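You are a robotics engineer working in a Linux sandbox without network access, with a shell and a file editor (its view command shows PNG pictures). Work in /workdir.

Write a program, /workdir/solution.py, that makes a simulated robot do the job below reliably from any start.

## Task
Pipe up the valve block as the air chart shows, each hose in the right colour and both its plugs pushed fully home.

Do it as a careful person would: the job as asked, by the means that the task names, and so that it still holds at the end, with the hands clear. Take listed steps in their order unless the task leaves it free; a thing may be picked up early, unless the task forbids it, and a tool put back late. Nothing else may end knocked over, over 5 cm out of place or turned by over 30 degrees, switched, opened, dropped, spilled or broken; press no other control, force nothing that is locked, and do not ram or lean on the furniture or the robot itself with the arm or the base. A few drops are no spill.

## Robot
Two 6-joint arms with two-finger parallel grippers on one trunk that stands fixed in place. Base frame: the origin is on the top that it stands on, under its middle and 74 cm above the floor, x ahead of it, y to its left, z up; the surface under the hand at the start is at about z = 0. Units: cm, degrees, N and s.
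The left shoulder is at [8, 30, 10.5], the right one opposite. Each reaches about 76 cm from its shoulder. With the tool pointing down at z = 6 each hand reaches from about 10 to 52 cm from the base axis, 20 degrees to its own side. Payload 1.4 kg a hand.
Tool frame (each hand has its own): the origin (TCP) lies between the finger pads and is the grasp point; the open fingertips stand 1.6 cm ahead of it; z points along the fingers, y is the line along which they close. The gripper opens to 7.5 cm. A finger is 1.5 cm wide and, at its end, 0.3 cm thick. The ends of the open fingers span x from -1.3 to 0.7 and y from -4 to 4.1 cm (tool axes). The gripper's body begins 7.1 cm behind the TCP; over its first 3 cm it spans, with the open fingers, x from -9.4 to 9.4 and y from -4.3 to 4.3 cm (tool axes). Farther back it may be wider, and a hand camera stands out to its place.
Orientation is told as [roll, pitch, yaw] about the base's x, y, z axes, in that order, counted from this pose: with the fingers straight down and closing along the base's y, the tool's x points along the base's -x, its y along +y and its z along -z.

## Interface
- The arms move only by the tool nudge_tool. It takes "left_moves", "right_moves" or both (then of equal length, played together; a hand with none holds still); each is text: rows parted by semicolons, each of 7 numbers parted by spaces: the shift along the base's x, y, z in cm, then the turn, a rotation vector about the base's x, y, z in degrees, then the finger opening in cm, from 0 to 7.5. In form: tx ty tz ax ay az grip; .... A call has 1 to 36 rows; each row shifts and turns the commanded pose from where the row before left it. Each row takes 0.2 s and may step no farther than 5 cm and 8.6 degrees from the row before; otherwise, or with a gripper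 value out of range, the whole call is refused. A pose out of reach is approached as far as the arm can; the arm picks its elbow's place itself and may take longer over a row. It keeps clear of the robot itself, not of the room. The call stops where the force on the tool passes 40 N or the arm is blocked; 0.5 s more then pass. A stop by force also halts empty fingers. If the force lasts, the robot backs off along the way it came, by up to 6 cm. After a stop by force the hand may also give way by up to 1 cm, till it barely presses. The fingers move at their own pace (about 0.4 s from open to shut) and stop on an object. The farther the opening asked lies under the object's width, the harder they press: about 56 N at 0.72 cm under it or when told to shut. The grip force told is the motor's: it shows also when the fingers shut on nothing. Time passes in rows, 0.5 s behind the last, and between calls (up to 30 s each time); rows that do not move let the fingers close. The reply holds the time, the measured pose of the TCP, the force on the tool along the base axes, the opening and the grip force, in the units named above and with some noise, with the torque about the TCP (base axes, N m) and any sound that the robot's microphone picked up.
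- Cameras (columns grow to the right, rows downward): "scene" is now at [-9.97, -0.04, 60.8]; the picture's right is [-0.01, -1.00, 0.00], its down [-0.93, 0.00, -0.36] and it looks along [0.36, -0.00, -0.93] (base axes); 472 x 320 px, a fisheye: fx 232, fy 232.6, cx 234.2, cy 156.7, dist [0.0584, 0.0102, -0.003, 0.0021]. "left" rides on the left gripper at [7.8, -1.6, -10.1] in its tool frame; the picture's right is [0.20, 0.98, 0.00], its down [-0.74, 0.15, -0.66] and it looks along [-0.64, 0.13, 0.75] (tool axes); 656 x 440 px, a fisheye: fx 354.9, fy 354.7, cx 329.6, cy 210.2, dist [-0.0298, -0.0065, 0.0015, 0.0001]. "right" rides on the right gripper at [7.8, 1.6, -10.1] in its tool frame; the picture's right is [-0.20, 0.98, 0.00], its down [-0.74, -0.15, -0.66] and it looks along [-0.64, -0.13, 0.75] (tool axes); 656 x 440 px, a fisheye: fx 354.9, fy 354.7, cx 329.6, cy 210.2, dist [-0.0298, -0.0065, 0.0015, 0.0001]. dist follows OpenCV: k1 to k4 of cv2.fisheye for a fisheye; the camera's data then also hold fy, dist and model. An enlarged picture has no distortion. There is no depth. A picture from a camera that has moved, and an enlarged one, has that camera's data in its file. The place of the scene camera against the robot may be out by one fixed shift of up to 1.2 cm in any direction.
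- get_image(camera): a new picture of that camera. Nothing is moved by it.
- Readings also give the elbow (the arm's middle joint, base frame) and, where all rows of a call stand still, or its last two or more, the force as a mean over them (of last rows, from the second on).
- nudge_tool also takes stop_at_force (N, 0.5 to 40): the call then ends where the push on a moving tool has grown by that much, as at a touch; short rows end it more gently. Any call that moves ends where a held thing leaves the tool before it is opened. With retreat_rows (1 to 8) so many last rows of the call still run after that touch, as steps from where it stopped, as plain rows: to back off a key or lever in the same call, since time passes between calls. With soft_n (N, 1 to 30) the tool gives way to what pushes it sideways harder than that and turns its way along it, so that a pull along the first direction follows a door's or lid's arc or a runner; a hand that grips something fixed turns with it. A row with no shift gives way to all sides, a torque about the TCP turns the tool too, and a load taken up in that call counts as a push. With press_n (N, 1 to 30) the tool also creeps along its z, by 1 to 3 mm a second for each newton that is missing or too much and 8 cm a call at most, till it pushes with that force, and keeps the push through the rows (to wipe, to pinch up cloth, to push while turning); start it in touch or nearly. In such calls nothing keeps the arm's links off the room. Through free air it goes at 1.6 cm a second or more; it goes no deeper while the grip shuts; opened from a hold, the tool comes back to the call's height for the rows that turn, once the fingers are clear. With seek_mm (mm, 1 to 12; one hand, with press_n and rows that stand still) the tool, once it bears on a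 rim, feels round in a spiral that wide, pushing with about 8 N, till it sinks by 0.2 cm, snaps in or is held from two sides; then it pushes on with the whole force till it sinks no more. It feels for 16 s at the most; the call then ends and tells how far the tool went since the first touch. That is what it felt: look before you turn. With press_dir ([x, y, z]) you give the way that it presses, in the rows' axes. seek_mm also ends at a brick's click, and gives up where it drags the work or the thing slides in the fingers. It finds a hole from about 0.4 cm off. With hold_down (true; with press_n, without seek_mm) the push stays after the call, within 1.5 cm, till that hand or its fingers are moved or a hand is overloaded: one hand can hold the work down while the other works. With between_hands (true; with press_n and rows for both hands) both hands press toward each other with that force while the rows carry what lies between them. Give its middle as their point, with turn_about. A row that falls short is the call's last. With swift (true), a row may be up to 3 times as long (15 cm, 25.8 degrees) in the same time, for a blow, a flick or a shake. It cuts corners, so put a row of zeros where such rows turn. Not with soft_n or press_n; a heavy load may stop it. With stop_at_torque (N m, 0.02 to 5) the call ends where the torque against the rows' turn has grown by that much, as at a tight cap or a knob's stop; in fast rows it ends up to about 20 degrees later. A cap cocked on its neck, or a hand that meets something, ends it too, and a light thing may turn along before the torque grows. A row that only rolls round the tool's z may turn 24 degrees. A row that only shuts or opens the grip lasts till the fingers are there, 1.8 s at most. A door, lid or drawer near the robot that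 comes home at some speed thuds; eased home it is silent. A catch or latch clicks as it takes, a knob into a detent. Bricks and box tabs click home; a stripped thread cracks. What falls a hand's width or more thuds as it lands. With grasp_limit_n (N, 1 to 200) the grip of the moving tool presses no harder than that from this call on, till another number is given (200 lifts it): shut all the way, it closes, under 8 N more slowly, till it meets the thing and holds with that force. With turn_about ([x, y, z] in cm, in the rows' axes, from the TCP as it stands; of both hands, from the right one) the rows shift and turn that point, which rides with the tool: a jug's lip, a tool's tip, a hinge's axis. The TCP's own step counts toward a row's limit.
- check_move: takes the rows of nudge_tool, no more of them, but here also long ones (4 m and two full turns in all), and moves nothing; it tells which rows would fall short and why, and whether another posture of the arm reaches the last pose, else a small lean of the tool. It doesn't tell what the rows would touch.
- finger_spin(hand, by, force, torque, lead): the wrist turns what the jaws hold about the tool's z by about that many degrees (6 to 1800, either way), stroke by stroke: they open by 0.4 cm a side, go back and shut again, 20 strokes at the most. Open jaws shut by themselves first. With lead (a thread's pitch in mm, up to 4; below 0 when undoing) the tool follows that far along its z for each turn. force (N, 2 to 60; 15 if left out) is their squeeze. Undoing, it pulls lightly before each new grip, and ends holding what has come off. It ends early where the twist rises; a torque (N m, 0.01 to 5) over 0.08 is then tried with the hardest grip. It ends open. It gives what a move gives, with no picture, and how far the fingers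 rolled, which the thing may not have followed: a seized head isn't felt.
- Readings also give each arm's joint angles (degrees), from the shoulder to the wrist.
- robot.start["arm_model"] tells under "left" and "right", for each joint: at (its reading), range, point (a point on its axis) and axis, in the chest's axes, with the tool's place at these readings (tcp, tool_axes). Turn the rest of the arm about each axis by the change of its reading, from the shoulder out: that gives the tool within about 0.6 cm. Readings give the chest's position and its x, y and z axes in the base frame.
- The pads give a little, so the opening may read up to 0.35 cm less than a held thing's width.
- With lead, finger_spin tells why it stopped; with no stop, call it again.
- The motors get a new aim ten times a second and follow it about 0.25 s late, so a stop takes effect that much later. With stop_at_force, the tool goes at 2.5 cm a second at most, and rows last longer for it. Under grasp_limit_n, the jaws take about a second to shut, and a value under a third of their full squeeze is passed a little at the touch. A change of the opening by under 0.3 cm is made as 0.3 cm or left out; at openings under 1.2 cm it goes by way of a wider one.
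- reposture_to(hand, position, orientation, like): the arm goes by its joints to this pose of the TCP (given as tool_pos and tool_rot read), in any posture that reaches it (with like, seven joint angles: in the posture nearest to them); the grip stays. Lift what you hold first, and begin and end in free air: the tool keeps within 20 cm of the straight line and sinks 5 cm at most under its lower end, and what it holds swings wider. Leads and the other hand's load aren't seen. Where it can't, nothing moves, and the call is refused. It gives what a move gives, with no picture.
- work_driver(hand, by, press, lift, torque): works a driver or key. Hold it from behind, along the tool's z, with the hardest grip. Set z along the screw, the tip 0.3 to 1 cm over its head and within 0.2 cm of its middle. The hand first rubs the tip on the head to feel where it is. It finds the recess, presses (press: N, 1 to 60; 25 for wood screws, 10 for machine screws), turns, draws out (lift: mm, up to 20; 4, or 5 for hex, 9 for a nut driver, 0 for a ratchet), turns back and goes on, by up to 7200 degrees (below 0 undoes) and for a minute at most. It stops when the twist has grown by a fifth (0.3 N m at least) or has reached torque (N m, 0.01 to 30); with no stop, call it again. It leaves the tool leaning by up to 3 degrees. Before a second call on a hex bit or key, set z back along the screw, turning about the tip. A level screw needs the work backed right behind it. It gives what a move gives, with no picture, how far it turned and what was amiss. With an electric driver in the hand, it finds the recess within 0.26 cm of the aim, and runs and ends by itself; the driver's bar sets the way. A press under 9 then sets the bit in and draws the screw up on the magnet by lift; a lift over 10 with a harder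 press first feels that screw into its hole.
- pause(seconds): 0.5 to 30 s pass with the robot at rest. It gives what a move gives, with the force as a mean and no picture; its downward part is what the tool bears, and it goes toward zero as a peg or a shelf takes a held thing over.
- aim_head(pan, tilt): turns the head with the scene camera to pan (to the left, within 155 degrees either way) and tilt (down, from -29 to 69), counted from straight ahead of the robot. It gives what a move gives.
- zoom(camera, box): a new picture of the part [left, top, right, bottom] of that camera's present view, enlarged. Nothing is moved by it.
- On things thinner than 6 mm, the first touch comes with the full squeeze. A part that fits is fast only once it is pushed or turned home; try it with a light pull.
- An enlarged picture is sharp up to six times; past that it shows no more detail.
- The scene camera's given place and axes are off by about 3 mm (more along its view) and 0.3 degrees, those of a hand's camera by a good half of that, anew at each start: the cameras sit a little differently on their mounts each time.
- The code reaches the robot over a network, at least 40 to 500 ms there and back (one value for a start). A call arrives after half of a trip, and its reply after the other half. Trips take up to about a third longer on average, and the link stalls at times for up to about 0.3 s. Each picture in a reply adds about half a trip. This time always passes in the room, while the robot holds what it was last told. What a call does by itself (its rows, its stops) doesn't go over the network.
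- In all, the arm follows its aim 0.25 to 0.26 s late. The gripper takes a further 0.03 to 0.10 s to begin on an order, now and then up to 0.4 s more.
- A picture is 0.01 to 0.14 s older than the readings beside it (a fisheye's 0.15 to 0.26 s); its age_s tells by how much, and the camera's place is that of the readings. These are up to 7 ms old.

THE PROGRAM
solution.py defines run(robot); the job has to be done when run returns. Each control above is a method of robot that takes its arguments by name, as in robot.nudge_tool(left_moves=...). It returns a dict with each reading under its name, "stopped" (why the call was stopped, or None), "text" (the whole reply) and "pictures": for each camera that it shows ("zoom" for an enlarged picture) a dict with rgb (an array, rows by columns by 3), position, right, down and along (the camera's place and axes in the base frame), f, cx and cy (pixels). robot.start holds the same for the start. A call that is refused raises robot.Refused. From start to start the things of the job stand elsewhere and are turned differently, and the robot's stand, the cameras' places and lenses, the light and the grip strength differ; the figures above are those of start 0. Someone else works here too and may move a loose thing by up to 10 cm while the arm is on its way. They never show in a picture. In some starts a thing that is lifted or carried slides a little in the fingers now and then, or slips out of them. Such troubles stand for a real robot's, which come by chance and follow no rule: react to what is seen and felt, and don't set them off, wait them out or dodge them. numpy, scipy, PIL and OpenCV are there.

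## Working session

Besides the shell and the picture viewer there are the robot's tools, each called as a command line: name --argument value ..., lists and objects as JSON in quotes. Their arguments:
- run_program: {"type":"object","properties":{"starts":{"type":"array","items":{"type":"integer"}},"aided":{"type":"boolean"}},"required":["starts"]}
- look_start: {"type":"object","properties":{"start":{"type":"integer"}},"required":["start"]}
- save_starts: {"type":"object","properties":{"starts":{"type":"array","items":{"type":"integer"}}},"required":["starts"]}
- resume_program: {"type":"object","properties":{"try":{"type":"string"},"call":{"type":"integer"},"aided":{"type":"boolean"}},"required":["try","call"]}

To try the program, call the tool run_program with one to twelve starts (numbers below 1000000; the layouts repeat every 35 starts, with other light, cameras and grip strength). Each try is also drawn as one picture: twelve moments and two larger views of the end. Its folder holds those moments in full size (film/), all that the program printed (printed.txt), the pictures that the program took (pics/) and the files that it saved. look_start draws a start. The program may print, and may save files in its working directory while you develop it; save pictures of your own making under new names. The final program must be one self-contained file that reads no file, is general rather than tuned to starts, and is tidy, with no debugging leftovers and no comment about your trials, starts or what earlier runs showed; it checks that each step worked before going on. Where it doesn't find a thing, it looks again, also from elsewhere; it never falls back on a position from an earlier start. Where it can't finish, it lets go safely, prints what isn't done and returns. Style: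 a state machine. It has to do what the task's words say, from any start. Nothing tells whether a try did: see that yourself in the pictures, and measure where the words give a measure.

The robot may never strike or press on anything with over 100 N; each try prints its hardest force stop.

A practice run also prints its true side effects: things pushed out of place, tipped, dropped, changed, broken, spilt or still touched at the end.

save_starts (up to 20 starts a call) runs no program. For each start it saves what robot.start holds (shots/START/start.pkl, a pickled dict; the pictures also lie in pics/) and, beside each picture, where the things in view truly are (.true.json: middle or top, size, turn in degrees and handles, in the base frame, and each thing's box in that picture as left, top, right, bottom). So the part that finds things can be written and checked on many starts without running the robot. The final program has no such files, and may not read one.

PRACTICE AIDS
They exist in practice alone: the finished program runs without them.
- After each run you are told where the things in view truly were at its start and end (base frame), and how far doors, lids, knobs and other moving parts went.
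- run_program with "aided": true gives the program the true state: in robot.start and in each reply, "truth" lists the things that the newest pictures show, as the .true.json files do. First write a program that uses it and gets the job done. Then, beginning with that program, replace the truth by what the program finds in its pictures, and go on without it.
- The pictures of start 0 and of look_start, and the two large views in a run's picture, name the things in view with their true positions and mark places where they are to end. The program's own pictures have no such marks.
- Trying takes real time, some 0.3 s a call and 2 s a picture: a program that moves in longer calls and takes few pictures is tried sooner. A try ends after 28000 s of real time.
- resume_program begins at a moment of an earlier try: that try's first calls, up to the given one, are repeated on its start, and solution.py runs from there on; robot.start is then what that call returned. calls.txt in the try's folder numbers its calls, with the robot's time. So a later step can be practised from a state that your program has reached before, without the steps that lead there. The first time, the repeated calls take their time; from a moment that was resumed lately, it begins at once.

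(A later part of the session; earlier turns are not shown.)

```bash
cd /workdir/dev; cat src/p0_head.py src/p1*.py src/p2*.py
```

```text
"""Pipe up the valve block as the air chart shows.

The head camera finds the fittings, reads the chart and maps the hoses. Each plug is then
taken by its body, lined up with its fitting in the hand camera and pushed until it snaps home.
Lengths are in cm, angles in degrees, forces in N.
"""
import collections
import heapq
import itertools
from dataclasses import dataclass
from operator import itemgetter

import cv2
import numpy as np
from scipy import ndimage
from scipy.optimize import least_squares, linear_sum_assignment
from scipy.spatial.transform import Rotation

AHEAD, LEFT, UP = np.eye(3)

# The robot.
SIDES = {"left": 1, "right": -1}
ARM_BASE = {"left": np.array([6.0, 30.0, 0.0]), "right": np.array([6.0, -30.0, 0.0])}
TOOL_DOWN = np.diag([-1.0, 1.0, -1.0])
JOINT_LIMITS = np.array([[-148, 173], [-88, 118], [2, 175], [-88, 88], [2, 178], [-118, 118]])
LEAST_ELBOW = 49.0
SHOULDER, UPPER_ARM, FOREARM, ELBOW_CRANK, WRIST_LINK = (2.0, 10.5), 26.4, 25.2, 13.75, 7.36
WRIST = np.array([-4.4, 0.0, -16.63])
JOINT_STIFFNESS = np.array([400.0, 400.0, 400.0, 13.0, 13.0, 13.0])
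LEAN = 38.0
TRAVEL_Z = 19.0

# The jig, in its own frame: origin in the mouth of the middle fitting, x into the block.
PORT_Y = np.array([25.0, 18.0, 8.0, 4.0, 0.0, -4.0, -8.0, -18.0, -23.0, -33.5])
VALVE_PORTS = [2, 3, 4, 5, 6]
OTHER_PORTS = [0, 1, 7, 8, 9]
PORT_Z = 4.5
FACE_X = 0.835
BORE_R = 0.41
CHART_FOOT = np.array([19.75, 0.0, 7.0])
CHART_TILT = 17.9
CHART_ROWS = (20.95, 16.5, 12.0, 7.5, 3.05)

# The plug, measured back from its tip.
PLUG_LENGTH, BODY_FRONT, COLLAR_FRONT = 4.5, 1.6, 4.2
STEM_R, BODY_R, COLLAR_R = 0.3, 0.7, 0.63
COLOURS = ("blue", "orange", "white")
HOSE_LENGTH = {"blue": 34.2, "orange": 34.2, "white": 45.5}
HOME_DEPTH = 1.58


# ---------------------------------------------------------------- geometry

def unit(v):
    v = np.asarray(v, float)
    return v / np.maximum(np.linalg.norm(v, axis=-1, keepdims=True), 1e-12)


def heading(angle):
    a = np.radians(angle)
    return np.stack([np.cos(a), np.sin(a), np.zeros_like(a)], axis=-1)


def bearing(v):
    return np.degrees(np.arctan2(v[..., 1], v[..., 0]))


def wrap(angle):
    return (angle + 180.0) % 360.0 - 180.0


def spin(vector):
    return Rotation.from_rotvec(vector, degrees=True).as_matrix()


def spin_of(matrix):
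    return Rotation.from_matrix(matrix).as_rotvec(degrees=True)


def turn_onto(a, b):
    """The smallest rotation vector that turns direction a onto direction b."""
    axis = np.cross(a, b)
    return unit(axis) * np.degrees(np.arctan2(np.linalg.norm(axis), a @ b))


@dataclass
class Pose:
    pos: np.ndarray
    rot: np.ndarray

    def __matmul__(self, other):
        return Pose(self.place(other.pos), self.rot @ other.rot)

    def inverse(self):
        return Pose(-self.rot.T @ self.pos, self.rot.T)

    def place(self, points):
        return np.asarray(points) @ self.rot.T + self.pos

    def local(self, points):
        return (np.asarray(points) - self.pos) @ self.rot

    def shifted(self, shift):
        return Pose(self.pos + shift, self.rot)

    def turned(self, vector, about):
        turn = spin(vector)
        return Pose(about + turn @ (self.pos - about), turn @ self.rot)

    def toward(self, other, share):
        turn = spin(share * spin_of(other.rot @ self.rot.T))
        return Pose(self.pos + share * (other.pos - self.pos), turn @ self.rot)


ORIGIN = Pose(np.zeros(3), np.eye(3))


def tool_axes(yaw, lean=LEAN, roll=0.0):
    """Fingers down and leaning toward `yaw`, then rolled about that heading."""
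    return spin(UP * yaw) @ spin(AHEAD * roll) @ spin(-LEFT * lean) @ TOOL_DOWN


def tool_angles(rot):
    """The yaw, lean and roll that tool_axes takes."""
    yaw, roll, pitch = Rotation.from_matrix(rot @ TOOL_DOWN).as_euler("ZXY", degrees=True)
    return np.array([yaw, -pitch, roll])


def arm_joints(side, pose):
    """The joint angles that give a tool pose, or come nearest to it."""
    wrist = pose.place(WRIST)
    azimuth = bearing(wrist - ARM_BASE[side])
    out, across = heading(azimuth), heading(azimuth + 90.0)
    fingers = pose.rot[:, 2]
    last = unit(fingers - (fingers @ across) * across)
    knuckle = wrist - WRIST_LINK * last - ARM_BASE[side]
    reach, height = knuckle @ out - SHOULDER[0], knuckle[2] - SHOULDER[1]
    span = np.clip(np.hypot(reach, height), 5.0, UPPER_ARM + FOREARM - 0.3)
    shoulder = np.degrees(np.arctan2(reach, height)
                          - np.arccos((UPPER_ARM**2 + span**2 - FOREARM**2) / (2 * UPPER_ARM * span)))
    elbow = ELBOW_CRANK + np.degrees(np.arccos((span**2 - UPPER_ARM**2 - FOREARM**2) / (2 * UPPER_ARM * FOREARM)))
    pitch = wrap(np.degrees(np.arctan2(last @ out, last[2])) - shoulder - elbow)
    swing = 90.0 + SIDES[side] * np.degrees(np.arcsin(fingers @ across))
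    roll = SIDES[side] * turn_onto(np.cross(across, last), pose.rot[:, 0]) @ -fingers
    return np.array([-SIDES[side] * azimuth, shoulder, elbow, pitch, swing, roll])


def arm_pose(side, joints):
    """The tool pose that joint angles give."""
    turn, shoulder, elbow, pitch, swing, roll = joints
    out, across = heading(-SIDES[side] * turn), heading(90.0 - SIDES[side] * turn)

    def link(angle):
        return np.sin(np.radians(angle)) * out + np.cos(np.radians(angle)) * UP

    last = link(shoulder + elbow + pitch)
    wrist = (ARM_BASE[side] + SHOULDER[0] * out + SHOULDER[1] * UP + UPPER_ARM * link(shoulder)
             + FOREARM * link(shoulder + elbow - ELBOW_CRANK) + WRIST_LINK * last)
    fingers = np.sin(np.radians(swing)) * last - SIDES[side] * np.cos(np.radians(swing)) * across
    back = spin(-SIDES[side] * roll * fingers) @ np.cross(across, last)
    rot = np.column_stack([back, np.cross(fingers, back), fingers])
    return Pose(wrist - rot @ WRIST, rot)


def joint_margin(side, pose):
    """How far the joints are from their ends, and the arm from being stretched."""
    joints = arm_joints(side, pose)
    return min((joints - JOINT_LIMITS[:, 0]).min(), (JOINT_LIMITS[:, 1] - joints).min(), joints[2] - LEAST_ELBOW)


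def strained(side, pose, point, force):
    """The pose to ask for so that the soft joints hold `pose` while `point` pushes with `force`."""
    joints, carried = arm_joints(side, pose), pose.local(point)
    levers = np.array([arm_pose(side, joints + step).place(carried) - point for step in np.eye(6) * 0.01])
    torques = levers @ force / 100.0 / np.radians(0.01)
    return arm_pose(side, joints + np.degrees(torques / JOINT_STIFFNESS))


def straight(start, goal):
    """Poses along a straight line, without the start."""
    turn = np.linalg.norm(spin_of(goal.rot @ start.rot.T))
    count = int(max(np.linalg.norm(goal.pos - start.pos) / 2.5, turn / 7.0)) + 1
    return [start.toward(goal, share) for share in np.linspace(0, 1, count + 1)[1:]]


def swung(side, start, goal):
    """Poses that the hand passes when all joints turn evenly, without the start."""
    first, last = (np.clip(arm_joints(side, pose), *JOINT_LIMITS.T) for pose in (start, goal))
    count = int(np.abs(last - first).max() / 5.0) + 1
    return [arm_pose(side, joints) for joints in np.linspace(first, last, count + 1)[1:]]


# ---------------------------------------------------------------- pictures

class Picture:
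    """A white-balanced picture with its lens and the pose of its camera."""

    def __init__(self, data, gains=None):
        rgb = np.asarray(data["rgb"], np.float32)
        self.gains = self.grey_gains(rgb) if gains is None else gains
        self.rgb = rgb * self.gains
        u, _, v = np.linalg.svd(np.array([data["right"], data["down"], data["along"]]).T)
        self.pose = Pose(np.array(data["position"], float), u @ v)
        self.focal = np.array([data["f"], data.get("fy", data["f"])], float)
        self.centre = np.array([data["cx"], data["cy"]], float)
        self.dist = data["dist"] if data.get("model") == "fisheye" else None
        self.size = np.array(rgb.shape[1::-1])

    @staticmethod
    def grey_gains(rgb):
        pixels = cv2.blur(rgb, (5, 5))[::4, ::4].reshape(-1, 3) + 1.0
        level = pixels.mean(axis=1)
        pixels = pixels[(level > np.percentile(level, 45)) & (level < 245)]
        tint = np.median(pixels / pixels.mean(axis=1, keepdims=True), axis=0)
        return (1.0 / tint).astype(np.float32)

    def bent(self, angle):
        square = angle * angle
        k = self.dist
        return 1 + square * (k[0] + square * (k[1] + square * (k[2] + square * k[3])))

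    def pixels(self, points, pose=None):
        q = (pose or self.pose).local(points)
        if self.dist is None:
            scale = 1.0 / np.maximum(q[..., 2], 1e-3)
        else:
            radius = np.maximum(np.hypot(q[..., 0], q[..., 1]), 1e-9)
            angle = np.arctan2(radius, q[..., 2])
            scale = angle * self.bent(angle) / radius
        return q[..., :2] * scale[..., None] * self.focal + self.centre

    def inside(self, pixels, border=0.0):
        return ((pixels >= border) & (pixels <= self.size - 1 - border)).all(axis=-1)

    def colours(self, points, pose=None):
        return lookup(self.rgb, self.pixels(points, pose))


def best_view(pictures, point):
    return min(pictures, key=lambda picture: np.abs(picture.pixels(point) - picture.size / 2).max())


def lookup(image, pixels):
    """Bilinear samples of an image at an array of (column, row) places."""
    flat = np.clip(pixels.reshape(-1, 2), -1e4, 1e4).astype(np.float32)
    padded = np.resize(flat, (len(flat) // 1024 + 1, 1024, 2))
    values = cv2.remap(image, padded, None, cv2.INTER_LINEAR, borderMode=cv2.BORDER_REPLICATE)
    channels = image.shape[2:]
    return values.reshape((-1,) + channels)[:len(flat)].reshape(pixels.shape[:-1] + channels)


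def sheet(centre, right, down, half_width, half_height, step):
    """A grid of points on a plane, laid out like a picture."""
    columns = np.arange(-round(half_width / step), round(half_width / step) + 1) * step
    rows = np.arange(-round(half_height / step), round(half_height / step) + 1) * step
    return centre + columns[None, :, None] * right + rows[:, None, None] * down


def ramp(values, low, high):
    return np.clip((values - low) / (high - low), 0.0, 1.0)


def blur(image, sigma):
    return cv2.GaussianBlur(image, (0, 0), sigma)


def brightness(rgb):
    return rgb.mean(axis=-1)


def ring_blue(rgb):
    red, green, blue = np.moveaxis(rgb, -1, 0)
    return ramp((blue - np.maximum(red, green)) / (blue + 12), 0.1, 0.35)


def brass(rgb):
    red, green, blue = np.moveaxis(rgb, -1, 0)
    return (ramp((np.minimum(red, green) - blue) / (red + 12), 0.1, 0.3)
            * ramp((red - green) / (red + 12), 0.5, 0.35))


def hose_blue(rgb):
    red, green, blue = np.moveaxis(rgb, -1, 0)
    return ramp((blue - red) / (blue + 12), 0.25, 0.55) * ramp((green - red) / (blue + 12), 0.1, 0.22)


def hose_orange(rgb):
    red, green, _ = np.moveaxis(rgb, -1, 0)
    return ramp((red - green) / (red + 12), 0.25, 0.45)


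def hose_colour(rgb):
    return COLOURS[np.argmax([hose_blue(rgb).mean(), hose_orange(rgb).mean(), 0.4])]


def peak_offset(before, peak, after):
    bend = np.minimum(before - 2 * peak + after, -1e-9)
    return np.clip(0.5 * (before - after) / bend, -0.5, 0.5)


def best_match(scores):
    """The top of a score map as (column, row), finer than a pixel, and its height."""
    inner = scores[1:-1, 1:-1]
    row, column = np.add(np.unravel_index(inner.argmax(), inner.shape), 1)
    return np.array([column + peak_offset(*scores[row, column - 1:column + 2]),
                     row + peak_offset(*scores[row - 1:row + 2, column])]), scores[row, column]


# ---------------------------------------------------------------- the jig

FACE_STEP = 0.04
SEARCH_REACH = 6.0
FACE_SPANS = [(15.0, 27.5), (-10.2, 10.2), (-25.5, -15.5), (-36.0, -31.0)]
CHART_DOWN = -np.array([np.sin(np.radians(CHART_TILT)), 0.0, np.cos(np.radians(CHART_TILT))])


def port_point(port):
    return LEFT * PORT_Y[port]


def mosaic(pictures, points):
    """Colours at points, each from the picture that has it farthest from its edge."""
    colours = np.zeros(points.shape, np.float32)
    best = np.zeros(points.shape[:-1])
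    for picture in pictures:
        pixels = picture.pixels(points)
        depth = np.minimum(pixels, picture.size - 1 - pixels).min(axis=-1)
        better = depth > best
        colours[better], best[better] = lookup(picture.rgb, pixels[better]), depth[better]
    return colours


def find_jig_roughly(pictures):
    """The jig's pose from its row of blue rings on brass nuts, or None."""
    step = 0.15
    points = sheet(np.array([39.0, 0.0, PORT_Z]), LEFT, AHEAD, 62.0, 12.0, step)
    rgb = blur(mosaic(pictures, points), 0.7)
    rings = blur(ring_blue(rgb) * (1 - hose_blue(rgb)), 2.5)
    nuts = np.roll(blur(brass(rgb), 2.5), -round(1.3 / step), axis=0)
    fittings = np.sqrt(np.minimum(rings, 0.4) * np.minimum(nuts, 0.3))
    best = (0.0, None)
    for yaw, scale in itertools.product(np.arange(-12, 12.1, 0.5), (0.98, 1.0, 1.02)):
        offsets = np.rint(PORT_Y[:, None] * heading(yaw + 90.0)[:2] * scale / step).astype(int)
        score = sum(np.roll(fittings, -offset, axis=(0, 1)) for offset in offsets) / len(PORT_Y)
        if score.max() > best[0]:
            best = (score.max(), Pose(points.reshape(-1, 3)[score.argmax()], spin(UP * yaw)))
    return best[1] if best[0] > 0.1 else None


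def bore_scores(rgb, step):
    """How much each place of a square-on picture looks like the mouth of a free fitting."""
    radius = np.linalg.norm(sheet(np.zeros(3), AHEAD, LEFT, 0.64, 0.64, step), axis=-1)
    mask = (radius < 0.64).astype(np.float32)
    ring = ramp(radius, BORE_R - 0.04, BORE_R + 0.04).astype(np.float32)
    blueness = blur(rgb[..., 2] - 0.5 * (rgb[..., 0] + rgb[..., 1]), 0.8)
    scores = cv2.matchTemplate(blueness, ring, cv2.TM_CCOEFF_NORMED, mask=mask)
    blue_share = cv2.matchTemplate(ring_blue(blur(rgb, 0.8)), ring * mask, cv2.TM_CCORR)
    return np.nan_to_num(scores, posinf=0, neginf=0) * ramp(blue_share / (ring * mask).sum(), 0.1, 0.4)


def find_bore(picture, camera, port, reach):
    """Where a fitting's mouth shows on its own plane for a camera pose in the jig's frame."""
    points = sheet(port_point(port), -LEFT, -UP, reach + 0.64, reach + 0.64, FACE_STEP)
    scores = bore_scores(picture.colours(points, camera), FACE_STEP)
    place, score = best_match(scores)
    shift = (place - (np.array(scores.shape[::-1]) - 1) / 2) * FACE_STEP
    return port_point(port) - shift[0] * LEFT - shift[1] * UP, score


def refine_jig(pictures, jig):
    """The jig's pose in the head camera's frame from the mouths of all fittings, or None."""
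    for reach in (0.9, 0.3):
        seen = []
        for port in range(len(PORT_Y)):
            picture = best_view(pictures, jig.place(port_point(port)))
            point, score = find_bore(picture, jig.inverse() @ picture.pose, port, reach)
            if score > 0.45:
                seen.append((port, picture, picture.pixels(jig.place(point))))
        if len(seen) < 7:
            return None

        def pose(v):
            return Pose(v[:3], spin(UP * v[3]))

        def misfit(v):
            return np.concatenate([picture.pixels(pose(v).place(port_point(port))) - pixel
                                   for port, picture, pixel in seen])

        fit = least_squares(misfit, np.append(jig.pos, bearing(jig.rot[:, 0])), loss="soft_l1")
        jig = pose(fit.x)
    return jig if np.median(np.abs(fit.fun)) < 1.0 else None


@dataclass
class Landmark:
    """A patch of lettering on an upright plane of the jig, as the head camera saw it."""
    centre: np.ndarray
    down: np.ndarray
    step: float
    patch: np.ndarray

    def scores(self, picture, camera, reach):
        cells = round(reach / self.step)
        if not picture.inside(picture.pixels(self.centre, camera), 8):
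            return np.zeros((2 * cells + 1,) * 2, np.float32)
        half = (len(self.patch) // 2 + cells) * self.step
        view = picture.colours(sheet(self.centre, -LEFT, self.down, half, half, self.step), camera)
        return cv2.matchTemplate(blur(brightness(view), 1.0), self.patch, cv2.TM_CCOEFF_NORMED)

    def find(self, picture, camera, reach):
        scores = self.scores(picture, camera, reach)
        place, score = best_match(scores)
        shift = (place - (np.array(scores.shape[::-1]) - 1) / 2) * self.step
        return self.centre - shift[0] * LEFT + shift[1] * self.down, score


def pick_landmarks(pictures, jig, points, down, step, half, spacing):
    """Patches of a plane whose pattern pins them down both ways."""
    grey = blur(brightness(mosaic(pictures, jig.place(points))), 0.6)
    contrast = np.sqrt(np.maximum(cv2.cornerMinEigenVal(np.log(grey + 10), 2 * half - 3), 0))
    free = np.zeros(grey.shape, np.uint8)
    free[half:-half, half:-half] = contrast[half:-half, half:-half] > 0.45 * contrast.max()
    marks = []
    while free.any():
        row, column = np.unravel_index((contrast * free).argmax(), grey.shape)
        patch = grey[row - half:row + half + 1, column - half:column + half + 1]
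        marks.append(Landmark(points[row, column], down, step, patch))
        cv2.circle(free, (int(column), int(row)), round(spacing / step), 0, -1)
    return marks


def face_landmarks(pictures, jig):
    marks = []
    for low, high in FACE_SPANS:
        points = sheet(np.array([FACE_X, (low + high) / 2, 2.55]), -LEFT, -UP, (high - low) / 2, 1.45, FACE_STEP)
        marks += pick_landmarks(pictures, jig, points, -UP, FACE_STEP, 17, 0.9)
    return marks


def chart_landmarks(picture, jig):
    points = sheet(CHART_FOOT - 7.5 * CHART_DOWN, -LEFT, CHART_DOWN, 20.5, 7.3, 0.1)
    return pick_landmarks([picture], jig, points, CHART_DOWN, 0.1, 17, 3.0)


def camera_guesses(picture, guess, face_marks):
    """Shifts of a guessed camera pose that bring much of the lettering into place, best first."""
    near = [mark for mark in face_marks if abs(mark.centre[1] - guess.pos[1]) < 14.0]
    scores = [ndimage.maximum_filter(mark.scores(picture, guess, SEARCH_REACH), 17) for mark in near]
    votes = blur(ramp(np.array(scores), 0.55, 0.9).sum(axis=0), 4.0)
    for _ in range(4):
        place, _ = best_match(votes)
        cv2.circle(votes, place.astype(int).tolist(), round(1.2 / FACE_STEP), 0.0, -1)
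        shift = (place - (len(votes) - 1) / 2) * FACE_STEP
        yield guess.shifted(shift[0] * LEFT + shift[1] * UP)


def fit_camera(picture, guess, face_marks, chart_marks):
    """A hand camera's true pose in the jig's frame, and how many marks on the block bear it out."""
    near = [mark for mark in face_marks if abs(mark.centre[1] - guess.pos[1]) < 19.0]
    ports = [port for port in range(len(PORT_Y)) if abs(PORT_Y[port] - guess.pos[1]) < 19.0]
    camera, pivot, values = guess, guess.place([0.0, 0.0, 14.0]), np.zeros(6)

    def pose(v):
        return guess.turned(v[3:], pivot).shifted(v[:3])

    for face_reach, chart_reach in ((0.9, None), (0.6, 2.5), (0.2, 0.6)):
        found = [(mark.centre, *mark.find(picture, camera, face_reach), 0.75) for mark in near]
        found += [(port_point(port), *find_bore(picture, camera, port, face_reach), 0.55) for port in ports]
        on_face = sum(score > needed for _, _, score, needed in found)
        if chart_reach:
            found += [(mark.centre, *mark.find(picture, camera, chart_reach), 0.75) for mark in chart_marks]
        if on_face < 3:
            return guess, 0
        matches = [(point, seen) for point, seen, score, needed in found if score > needed]
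        points, seen = np.array(matches).swapaxes(0, 1)
        pixels = picture.pixels(seen, camera)

        def misfit(v):
            return np.concatenate([(picture.pixels(points, pose(v)) - pixels).ravel(), v[:3] / 4.0, v[3:] / 12.0])

        for scale in (3.0, 0.7):
            values = least_squares(misfit, values, loss="cauchy", f_scale=scale).x
        camera = pose(values)
    good = points[:on_face][np.linalg.norm(picture.pixels(points, camera) - pixels, axis=1)[:on_face] < 1.2]
    return camera, len(good) if len(good) and np.ptp(good[:, 1]) > 3.5 else 0


# ---------------------------------------------------------------- the chart

@dataclass
class Line:
    """One line of the chart: a hose colour and the two fittings that it joins."""
    colour: str
    ports: tuple


def last_word(cell):
    """The last word in a cell of the chart, with a margin of a fifth of its height."""
    ink = cell < 0.5 * (np.median(cell) + cell.min())
    columns, rows = np.flatnonzero(ink.any(axis=0)), np.flatnonzero(ink.any(axis=1))
    if len(rows) < 10 or len(columns) < 10:
        return None
    first = columns[np.diff(columns).argmax() + 1]
    word = cell[rows[0]:rows[-1] + 1, first:columns[-1] + 1]
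    return np.pad(word, len(word) // 5, constant_values=np.median(cell))


def label_likeness(word, label):
    """How well a word, at whatever size, matches the middle of a fitting's label."""
    best = 0.0
    for height in np.arange(1.2, 2.1, 0.05):
        scale = height / FACE_STEP / len(word)
        scaled = blur(cv2.resize(word, None, fx=scale, fy=scale, interpolation=cv2.INTER_AREA), 1.0)
        top, left = (np.array(label.shape) - scaled.shape) // 2 - 6
        if min(top, left) > 0:
            best = max(best, cv2.matchTemplate(label[top:-top, left:-left], scaled, cv2.TM_CCOEFF_NORMED).max())
    return best


def read_chart(chart, faces, jig):
    """The chart's lines, by matching its words to the fittings' labels; None if unreadable."""
    labels = [blur(brightness(mosaic(faces, jig.place(
        sheet(np.array([FACE_X, y, 2.05]), -LEFT, -UP, 3.2, 1.4, FACE_STEP)))), 0.6) for y in PORT_Y]

    def cut(y, height, half_width, half_height):
        centre = CHART_FOOT + y * LEFT - height * CHART_DOWN
        return chart.colours(jig.place(sheet(centre, -LEFT, CHART_DOWN, half_width, half_height, 0.05)))

    ends = []
    for ports, y, half_width in ((VALVE_PORTS, 13.15, 6.1), (OTHER_PORTS, -12.8, 6.5)):
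        words = [last_word(brightness(cut(y, height, half_width, 1.35))) for height in CHART_ROWS]
        if any(word is None for word in words):
            return None
        likeness = np.array([[label_likeness(word, labels[port]) for port in ports] for word in words])
        rows, picks = linear_sum_assignment(-likeness)
        read_chart.debug = getattr(read_chart, "debug", []) + [likeness]  # DEV
        if likeness[rows, picks].min() < 0.55:
            return None
        ends.append([ports[pick] for pick in picks])
    colours = [hose_colour(cut(0.4, height - 0.45, 5.0, 0.25)) for height in CHART_ROWS]
    return [Line(colour, tuple(sorted(ports))) for colour, *ports in zip(colours, *ends)]
```

```bash
cd /workdir/dev; cat src/p3*.py
```

```text
# ---------------------------------------------------------------- plugs, close up

@dataclass(eq=False)
class Plug:
    colour: str
    middle: np.ndarray
    axis: np.ndarray
    score: float = 0.0
    port: int = None

    def at(self, back):
        """The point of its axis that lies so far behind the tip."""
        return self.middle + (PLUG_LENGTH / 2 - back) * self.axis

    def moved(self, pose):
        return Plug(self.colour, pose.place(self.middle), pose.rot @ self.axis, self.score)

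    def same_as(self, other):
        if self.port is not None or other.port is not None:
            return self.port == other.port
        both_seen = self.score > 0 and other.score > 0
        return both_seen and np.linalg.norm(self.middle - other.middle) < 1.5 and self.axis @ other.axis > 0.9


BODY_EDGE, COLLAR_EDGE, ANY_EDGE = range(3)


def rim(back, radius, angles, outward, kind):
    return [(back, radius, angle, outward, kind) for angle in angles]


def flanks(backs, radius, kind):
    return [(back, radius, angle, 0, kind) for back in backs for angle in (-87, 87)]


COLLAR_OUTLINE = (rim(COLLAR_FRONT, COLLAR_R, range(-80, 81, 10), 1, COLLAR_EDGE)
                  + rim(PLUG_LENGTH, COLLAR_R, range(95, 266, 10), -1, COLLAR_EDGE))
LOOSE_OUTLINE = np.array(COLLAR_OUTLINE + flanks(np.linspace(1.8, 3.7, 10), BODY_R, BODY_EDGE)
                         + rim(BODY_FRONT, BODY_R, range(-80, 81, 10), 1, BODY_EDGE)
                         + rim(0.12, STEM_R, range(-75, 76, 30), 1, ANY_EDGE)
                         + flanks((0.3, 0.6), STEM_R, ANY_EDGE))
HELD_OUTLINE = np.array(COLLAR_OUTLINE + rim(PLUG_LENGTH, COLLAR_R, range(-56, 57, 8), 1, COLLAR_EDGE))


class PlugFinder:
    """Fits the outline of a plug, seen from behind and above, to the edges in a picture."""

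    def __init__(self, picture, colour, outline):
        self.picture, self.colour, self.outline = picture, colour, outline
        faint = (colour == "white") & (np.abs(outline[:, 2] - 180) < 60)
        self.kinds = np.where(faint, ANY_EDGE, outline[:, 4]).astype(int)
        self.random = np.random.default_rng(0)

    def layers(self, sigma):
        rgb = blur(self.picture.rgb, sigma)
        light = np.log(brightness(rgb) + 12)
        tint = (rgb[..., 2] - rgb[..., 0]) / (np.median(brightness(rgb)) * 0.4 + brightness(rgb) + 8)
        collar = {"blue": tint, "orange": -tint, "white": 0.7 * light}[self.colour]
        return np.dstack([-light, 0.7 * collar, light]).astype(np.float32)

    def edges(self, middles, axes):
        """Points of the outline for many poses, and the outward normals there."""
        back, radius, angle, outward, _ = self.outline.T[..., None]
        eye = self.picture.pose.pos
        middles, axes = middles[:, None], axes[:, None]
        side = unit(np.cross(axes, eye - middles))
        radial = np.cos(np.radians(angle)) * np.cross(side, axes) + np.sin(np.radians(angle)) * side
        points = middles + (PLUG_LENGTH / 2 - back) * axes + radius * radial
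        tangent = np.where(outward == 0, axes, np.cross(axes, radial))
        normals = unit(np.cross(tangent, points - eye))
        return points, normals * np.sign((normals * radial).sum(axis=-1, keepdims=True))

    def contrasts(self, layers, inner, outer):
        step = (lookup(layers, inner) - lookup(layers, outer))[..., np.arange(len(self.kinds)), self.kinds]
        step = np.where(self.kinds == ANY_EDGE, 0.7 * np.abs(step), step)
        return step / (np.abs(step) + 0.2)

    def straddle(self, middles, axes, gap):
        points, normals = self.edges(middles, axes)
        return self.picture.pixels(points - gap * normals), self.picture.pixels(points + gap * normals)

    def search(self, guess, reach, turns):
        """The best pose on a grid of shifts across the view and turns about the vertical."""
        eye, gap = self.picture.pose, 0.12
        depth = eye.local(guess.middle)[2]
        scale = self.picture.focal[0] / depth
        layers = self.layers(0.05 * scale)
        shifts = sheet(np.zeros(3), AHEAD, LEFT, reach, reach, 0.1).reshape(-1, 3)
        shifts = shifts[np.linalg.norm(shifts, axis=1) <= reach]
        offsets = shifts[:, None, :2] * scale
        best = Plug(self.colour, guess.middle, guess.axis, -1.0)
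        for turn in turns:
            axis = spin(UP * turn) @ guess.axis
            inner, outer = self.straddle(guess.middle[None], axis[None], gap)
            scores = self.contrasts(layers, inner + offsets, outer + offsets).mean(axis=1)
            if scores.max() > best.score:
                best = Plug(self.colour, guess.middle + eye.rot @ shifts[scores.argmax()], axis, scores.max())
        return best

    def refine(self, plug, depth_spread, turn_spread, anchor=0.0):
        """Climbs to the best fit in all five freedoms, with ever finer edges.
        Where faint edges leave the depth open, `anchor` keeps it near the guess."""
        ray = unit(plug.middle - self.picture.pose.pos)
        side = unit(np.cross(plug.axis, ray))
        frame = np.array([side, np.cross(ray, side), ray])
        scale = self.picture.focal[0] / np.linalg.norm(plug.middle - self.picture.pose.pos)

        def poses(v):
            axes = unit(plug.axis + v[:, 3:4] * side + v[:, 4:5] * np.cross(side, plug.axis))
            return plug.at(3.5) + v[:, :3] @ frame + (3.5 - PLUG_LENGTH / 2) * axes, axes

        mean = np.zeros(5)
        spread = np.diag([0.1, 0.1, depth_spread, np.radians(turn_spread), np.radians(turn_spread)]) ** 2
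        for gap in (0.1, 0.06, 0.035, 0.025):
            layers = self.layers(max(0.4 * gap * scale, 1.0))
            for _ in range(4):
                trials = self.random.multivariate_normal(mean, spread, 160)
                scores = self.contrasts(layers, *self.straddle(*poses(trials), gap)).mean(axis=1)
                elite = trials[np.argsort(anchor * trials[:, 2] ** 2 - scores)[:20]]
                spread = 0.4 * spread + 0.6 * (elite - mean).T @ (elite - mean) / len(elite)
                mean = elite.mean(axis=0)
        middles, axes = poses(mean[None])
        score = self.contrasts(self.layers(0.02 * scale), *self.straddle(middles, axes, 0.05)).mean()
        return Plug(self.colour, middles[0], axes[0], float(score))


def sight_loose_plug(picture, guess, reach):
    finder = PlugFinder(picture, guess.colour, LOOSE_OUTLINE)
    return finder.refine(finder.search(guess, reach, range(-18, 19, 6)), 0.7, 6.0)


def sight_held_plug(picture, guess, hinge, spread):
    """The jaws leave a plug free to slide and to pitch about `hinge`: its collar shows where it
    is, and the edges of its nose how it is pitched."""
    collar = PlugFinder(picture, guess.colour, HELD_OUTLINE)
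    plug = collar.refine(collar.search(guess, 1.1, [0]), PAR[0], 0.0, anchor=PAR[1])
    between_jaws = np.arange(2.0, 63.0, 2.0) * np.sign((picture.pose.pos - plug.middle) @ hinge)
    pitches = np.arange(-16.0, 12.01, 0.1)
    turns = spin(pitches[:, None] * hinge)
    level = unit(guess.axis - (guess.axis @ hinge) * hinge)
    pivot = plug.at((COLLAR_FRONT + PLUG_LENGTH) / 2)
    nose = np.array(rim(BODY_FRONT, BODY_R, between_jaws, 1, BODY_EDGE))
    points, _ = PlugFinder(picture, guess.colour, nose).edges((pivot + COLLAR_FRONT / 2 * level)[None], level[None])
    points = pivot + (points - pivot) @ turns.swapaxes(1, 2)
    strip = lookup(blur(picture.rgb, 1.0), picture.pixels(points))
    slope = np.gradient(ndimage.gaussian_filter(np.log(strip + 15), (1.5, 0.8, 0)), axis=0)
    edge = np.linalg.norm(slope - ndimage.median_filter(slope, (25, 1, 1)), axis=-1)
    edge[ndimage.maximum_filter(ring_blue(strip) + brass(strip), (15, 5)) > 0.6] = 0.0
    evidence = (edge / (edge + 0.02)).mean(axis=1)
    best = np.argmax(evidence - 0.02 * (pitches / spread) ** 2)
    sight_held_plug.debug = (pitches, evidence, best, nose)  # DEV
    axis = turns[best] @ level
    plug = collar.refine(Plug(guess.colour, pivot + COLLAR_FRONT / 2 * axis, axis), PAR[2], 0.0, anchor=PAR[3])
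    return Plug(guess.colour, plug.middle, axis, plug.score)


def collar_colour(picture, plug):
    face = np.array(rim(PLUG_LENGTH, 0.42, range(0, 360, 10), 1, COLLAR_EDGE))
    points, _ = PlugFinder(picture, plug.colour, face).edges(plug.middle[None], plug.axis[None])
    return hose_colour(picture.colours(points))


def plug_in_port(jig, port, colour, depth):
    return Plug(colour, jig.place(port_point(port) + (depth - PLUG_LENGTH / 2) * AHEAD), jig.rot[:, 0], 1.0, port)


def seated_depth(picture, jig, port, colour):
    """How deep a plug sits in a fitting, from where its collar shows; None if there is none."""
    home = plug_in_port(jig, port, colour, HOME_DEPTH)
    finder = PlugFinder(picture, colour, np.array(COLLAR_OUTLINE))
    shifts = sheet(-0.6 * AHEAD, LEFT, AHEAD, 0.3, 1.0, 0.02).reshape(-1, 3)
    middles = home.middle + shifts @ jig.rot.T
    edges = finder.straddle(middles, np.broadcast_to(home.axis, middles.shape), 0.12)
    scores = finder.contrasts(finder.layers(0.9), *edges).mean(axis=1)
    seated_depth.debug = scores.max()  # DEV
    return HOME_DEPTH + shifts[scores.argmax(), 0] if scores.max() > 0.41 else None
```

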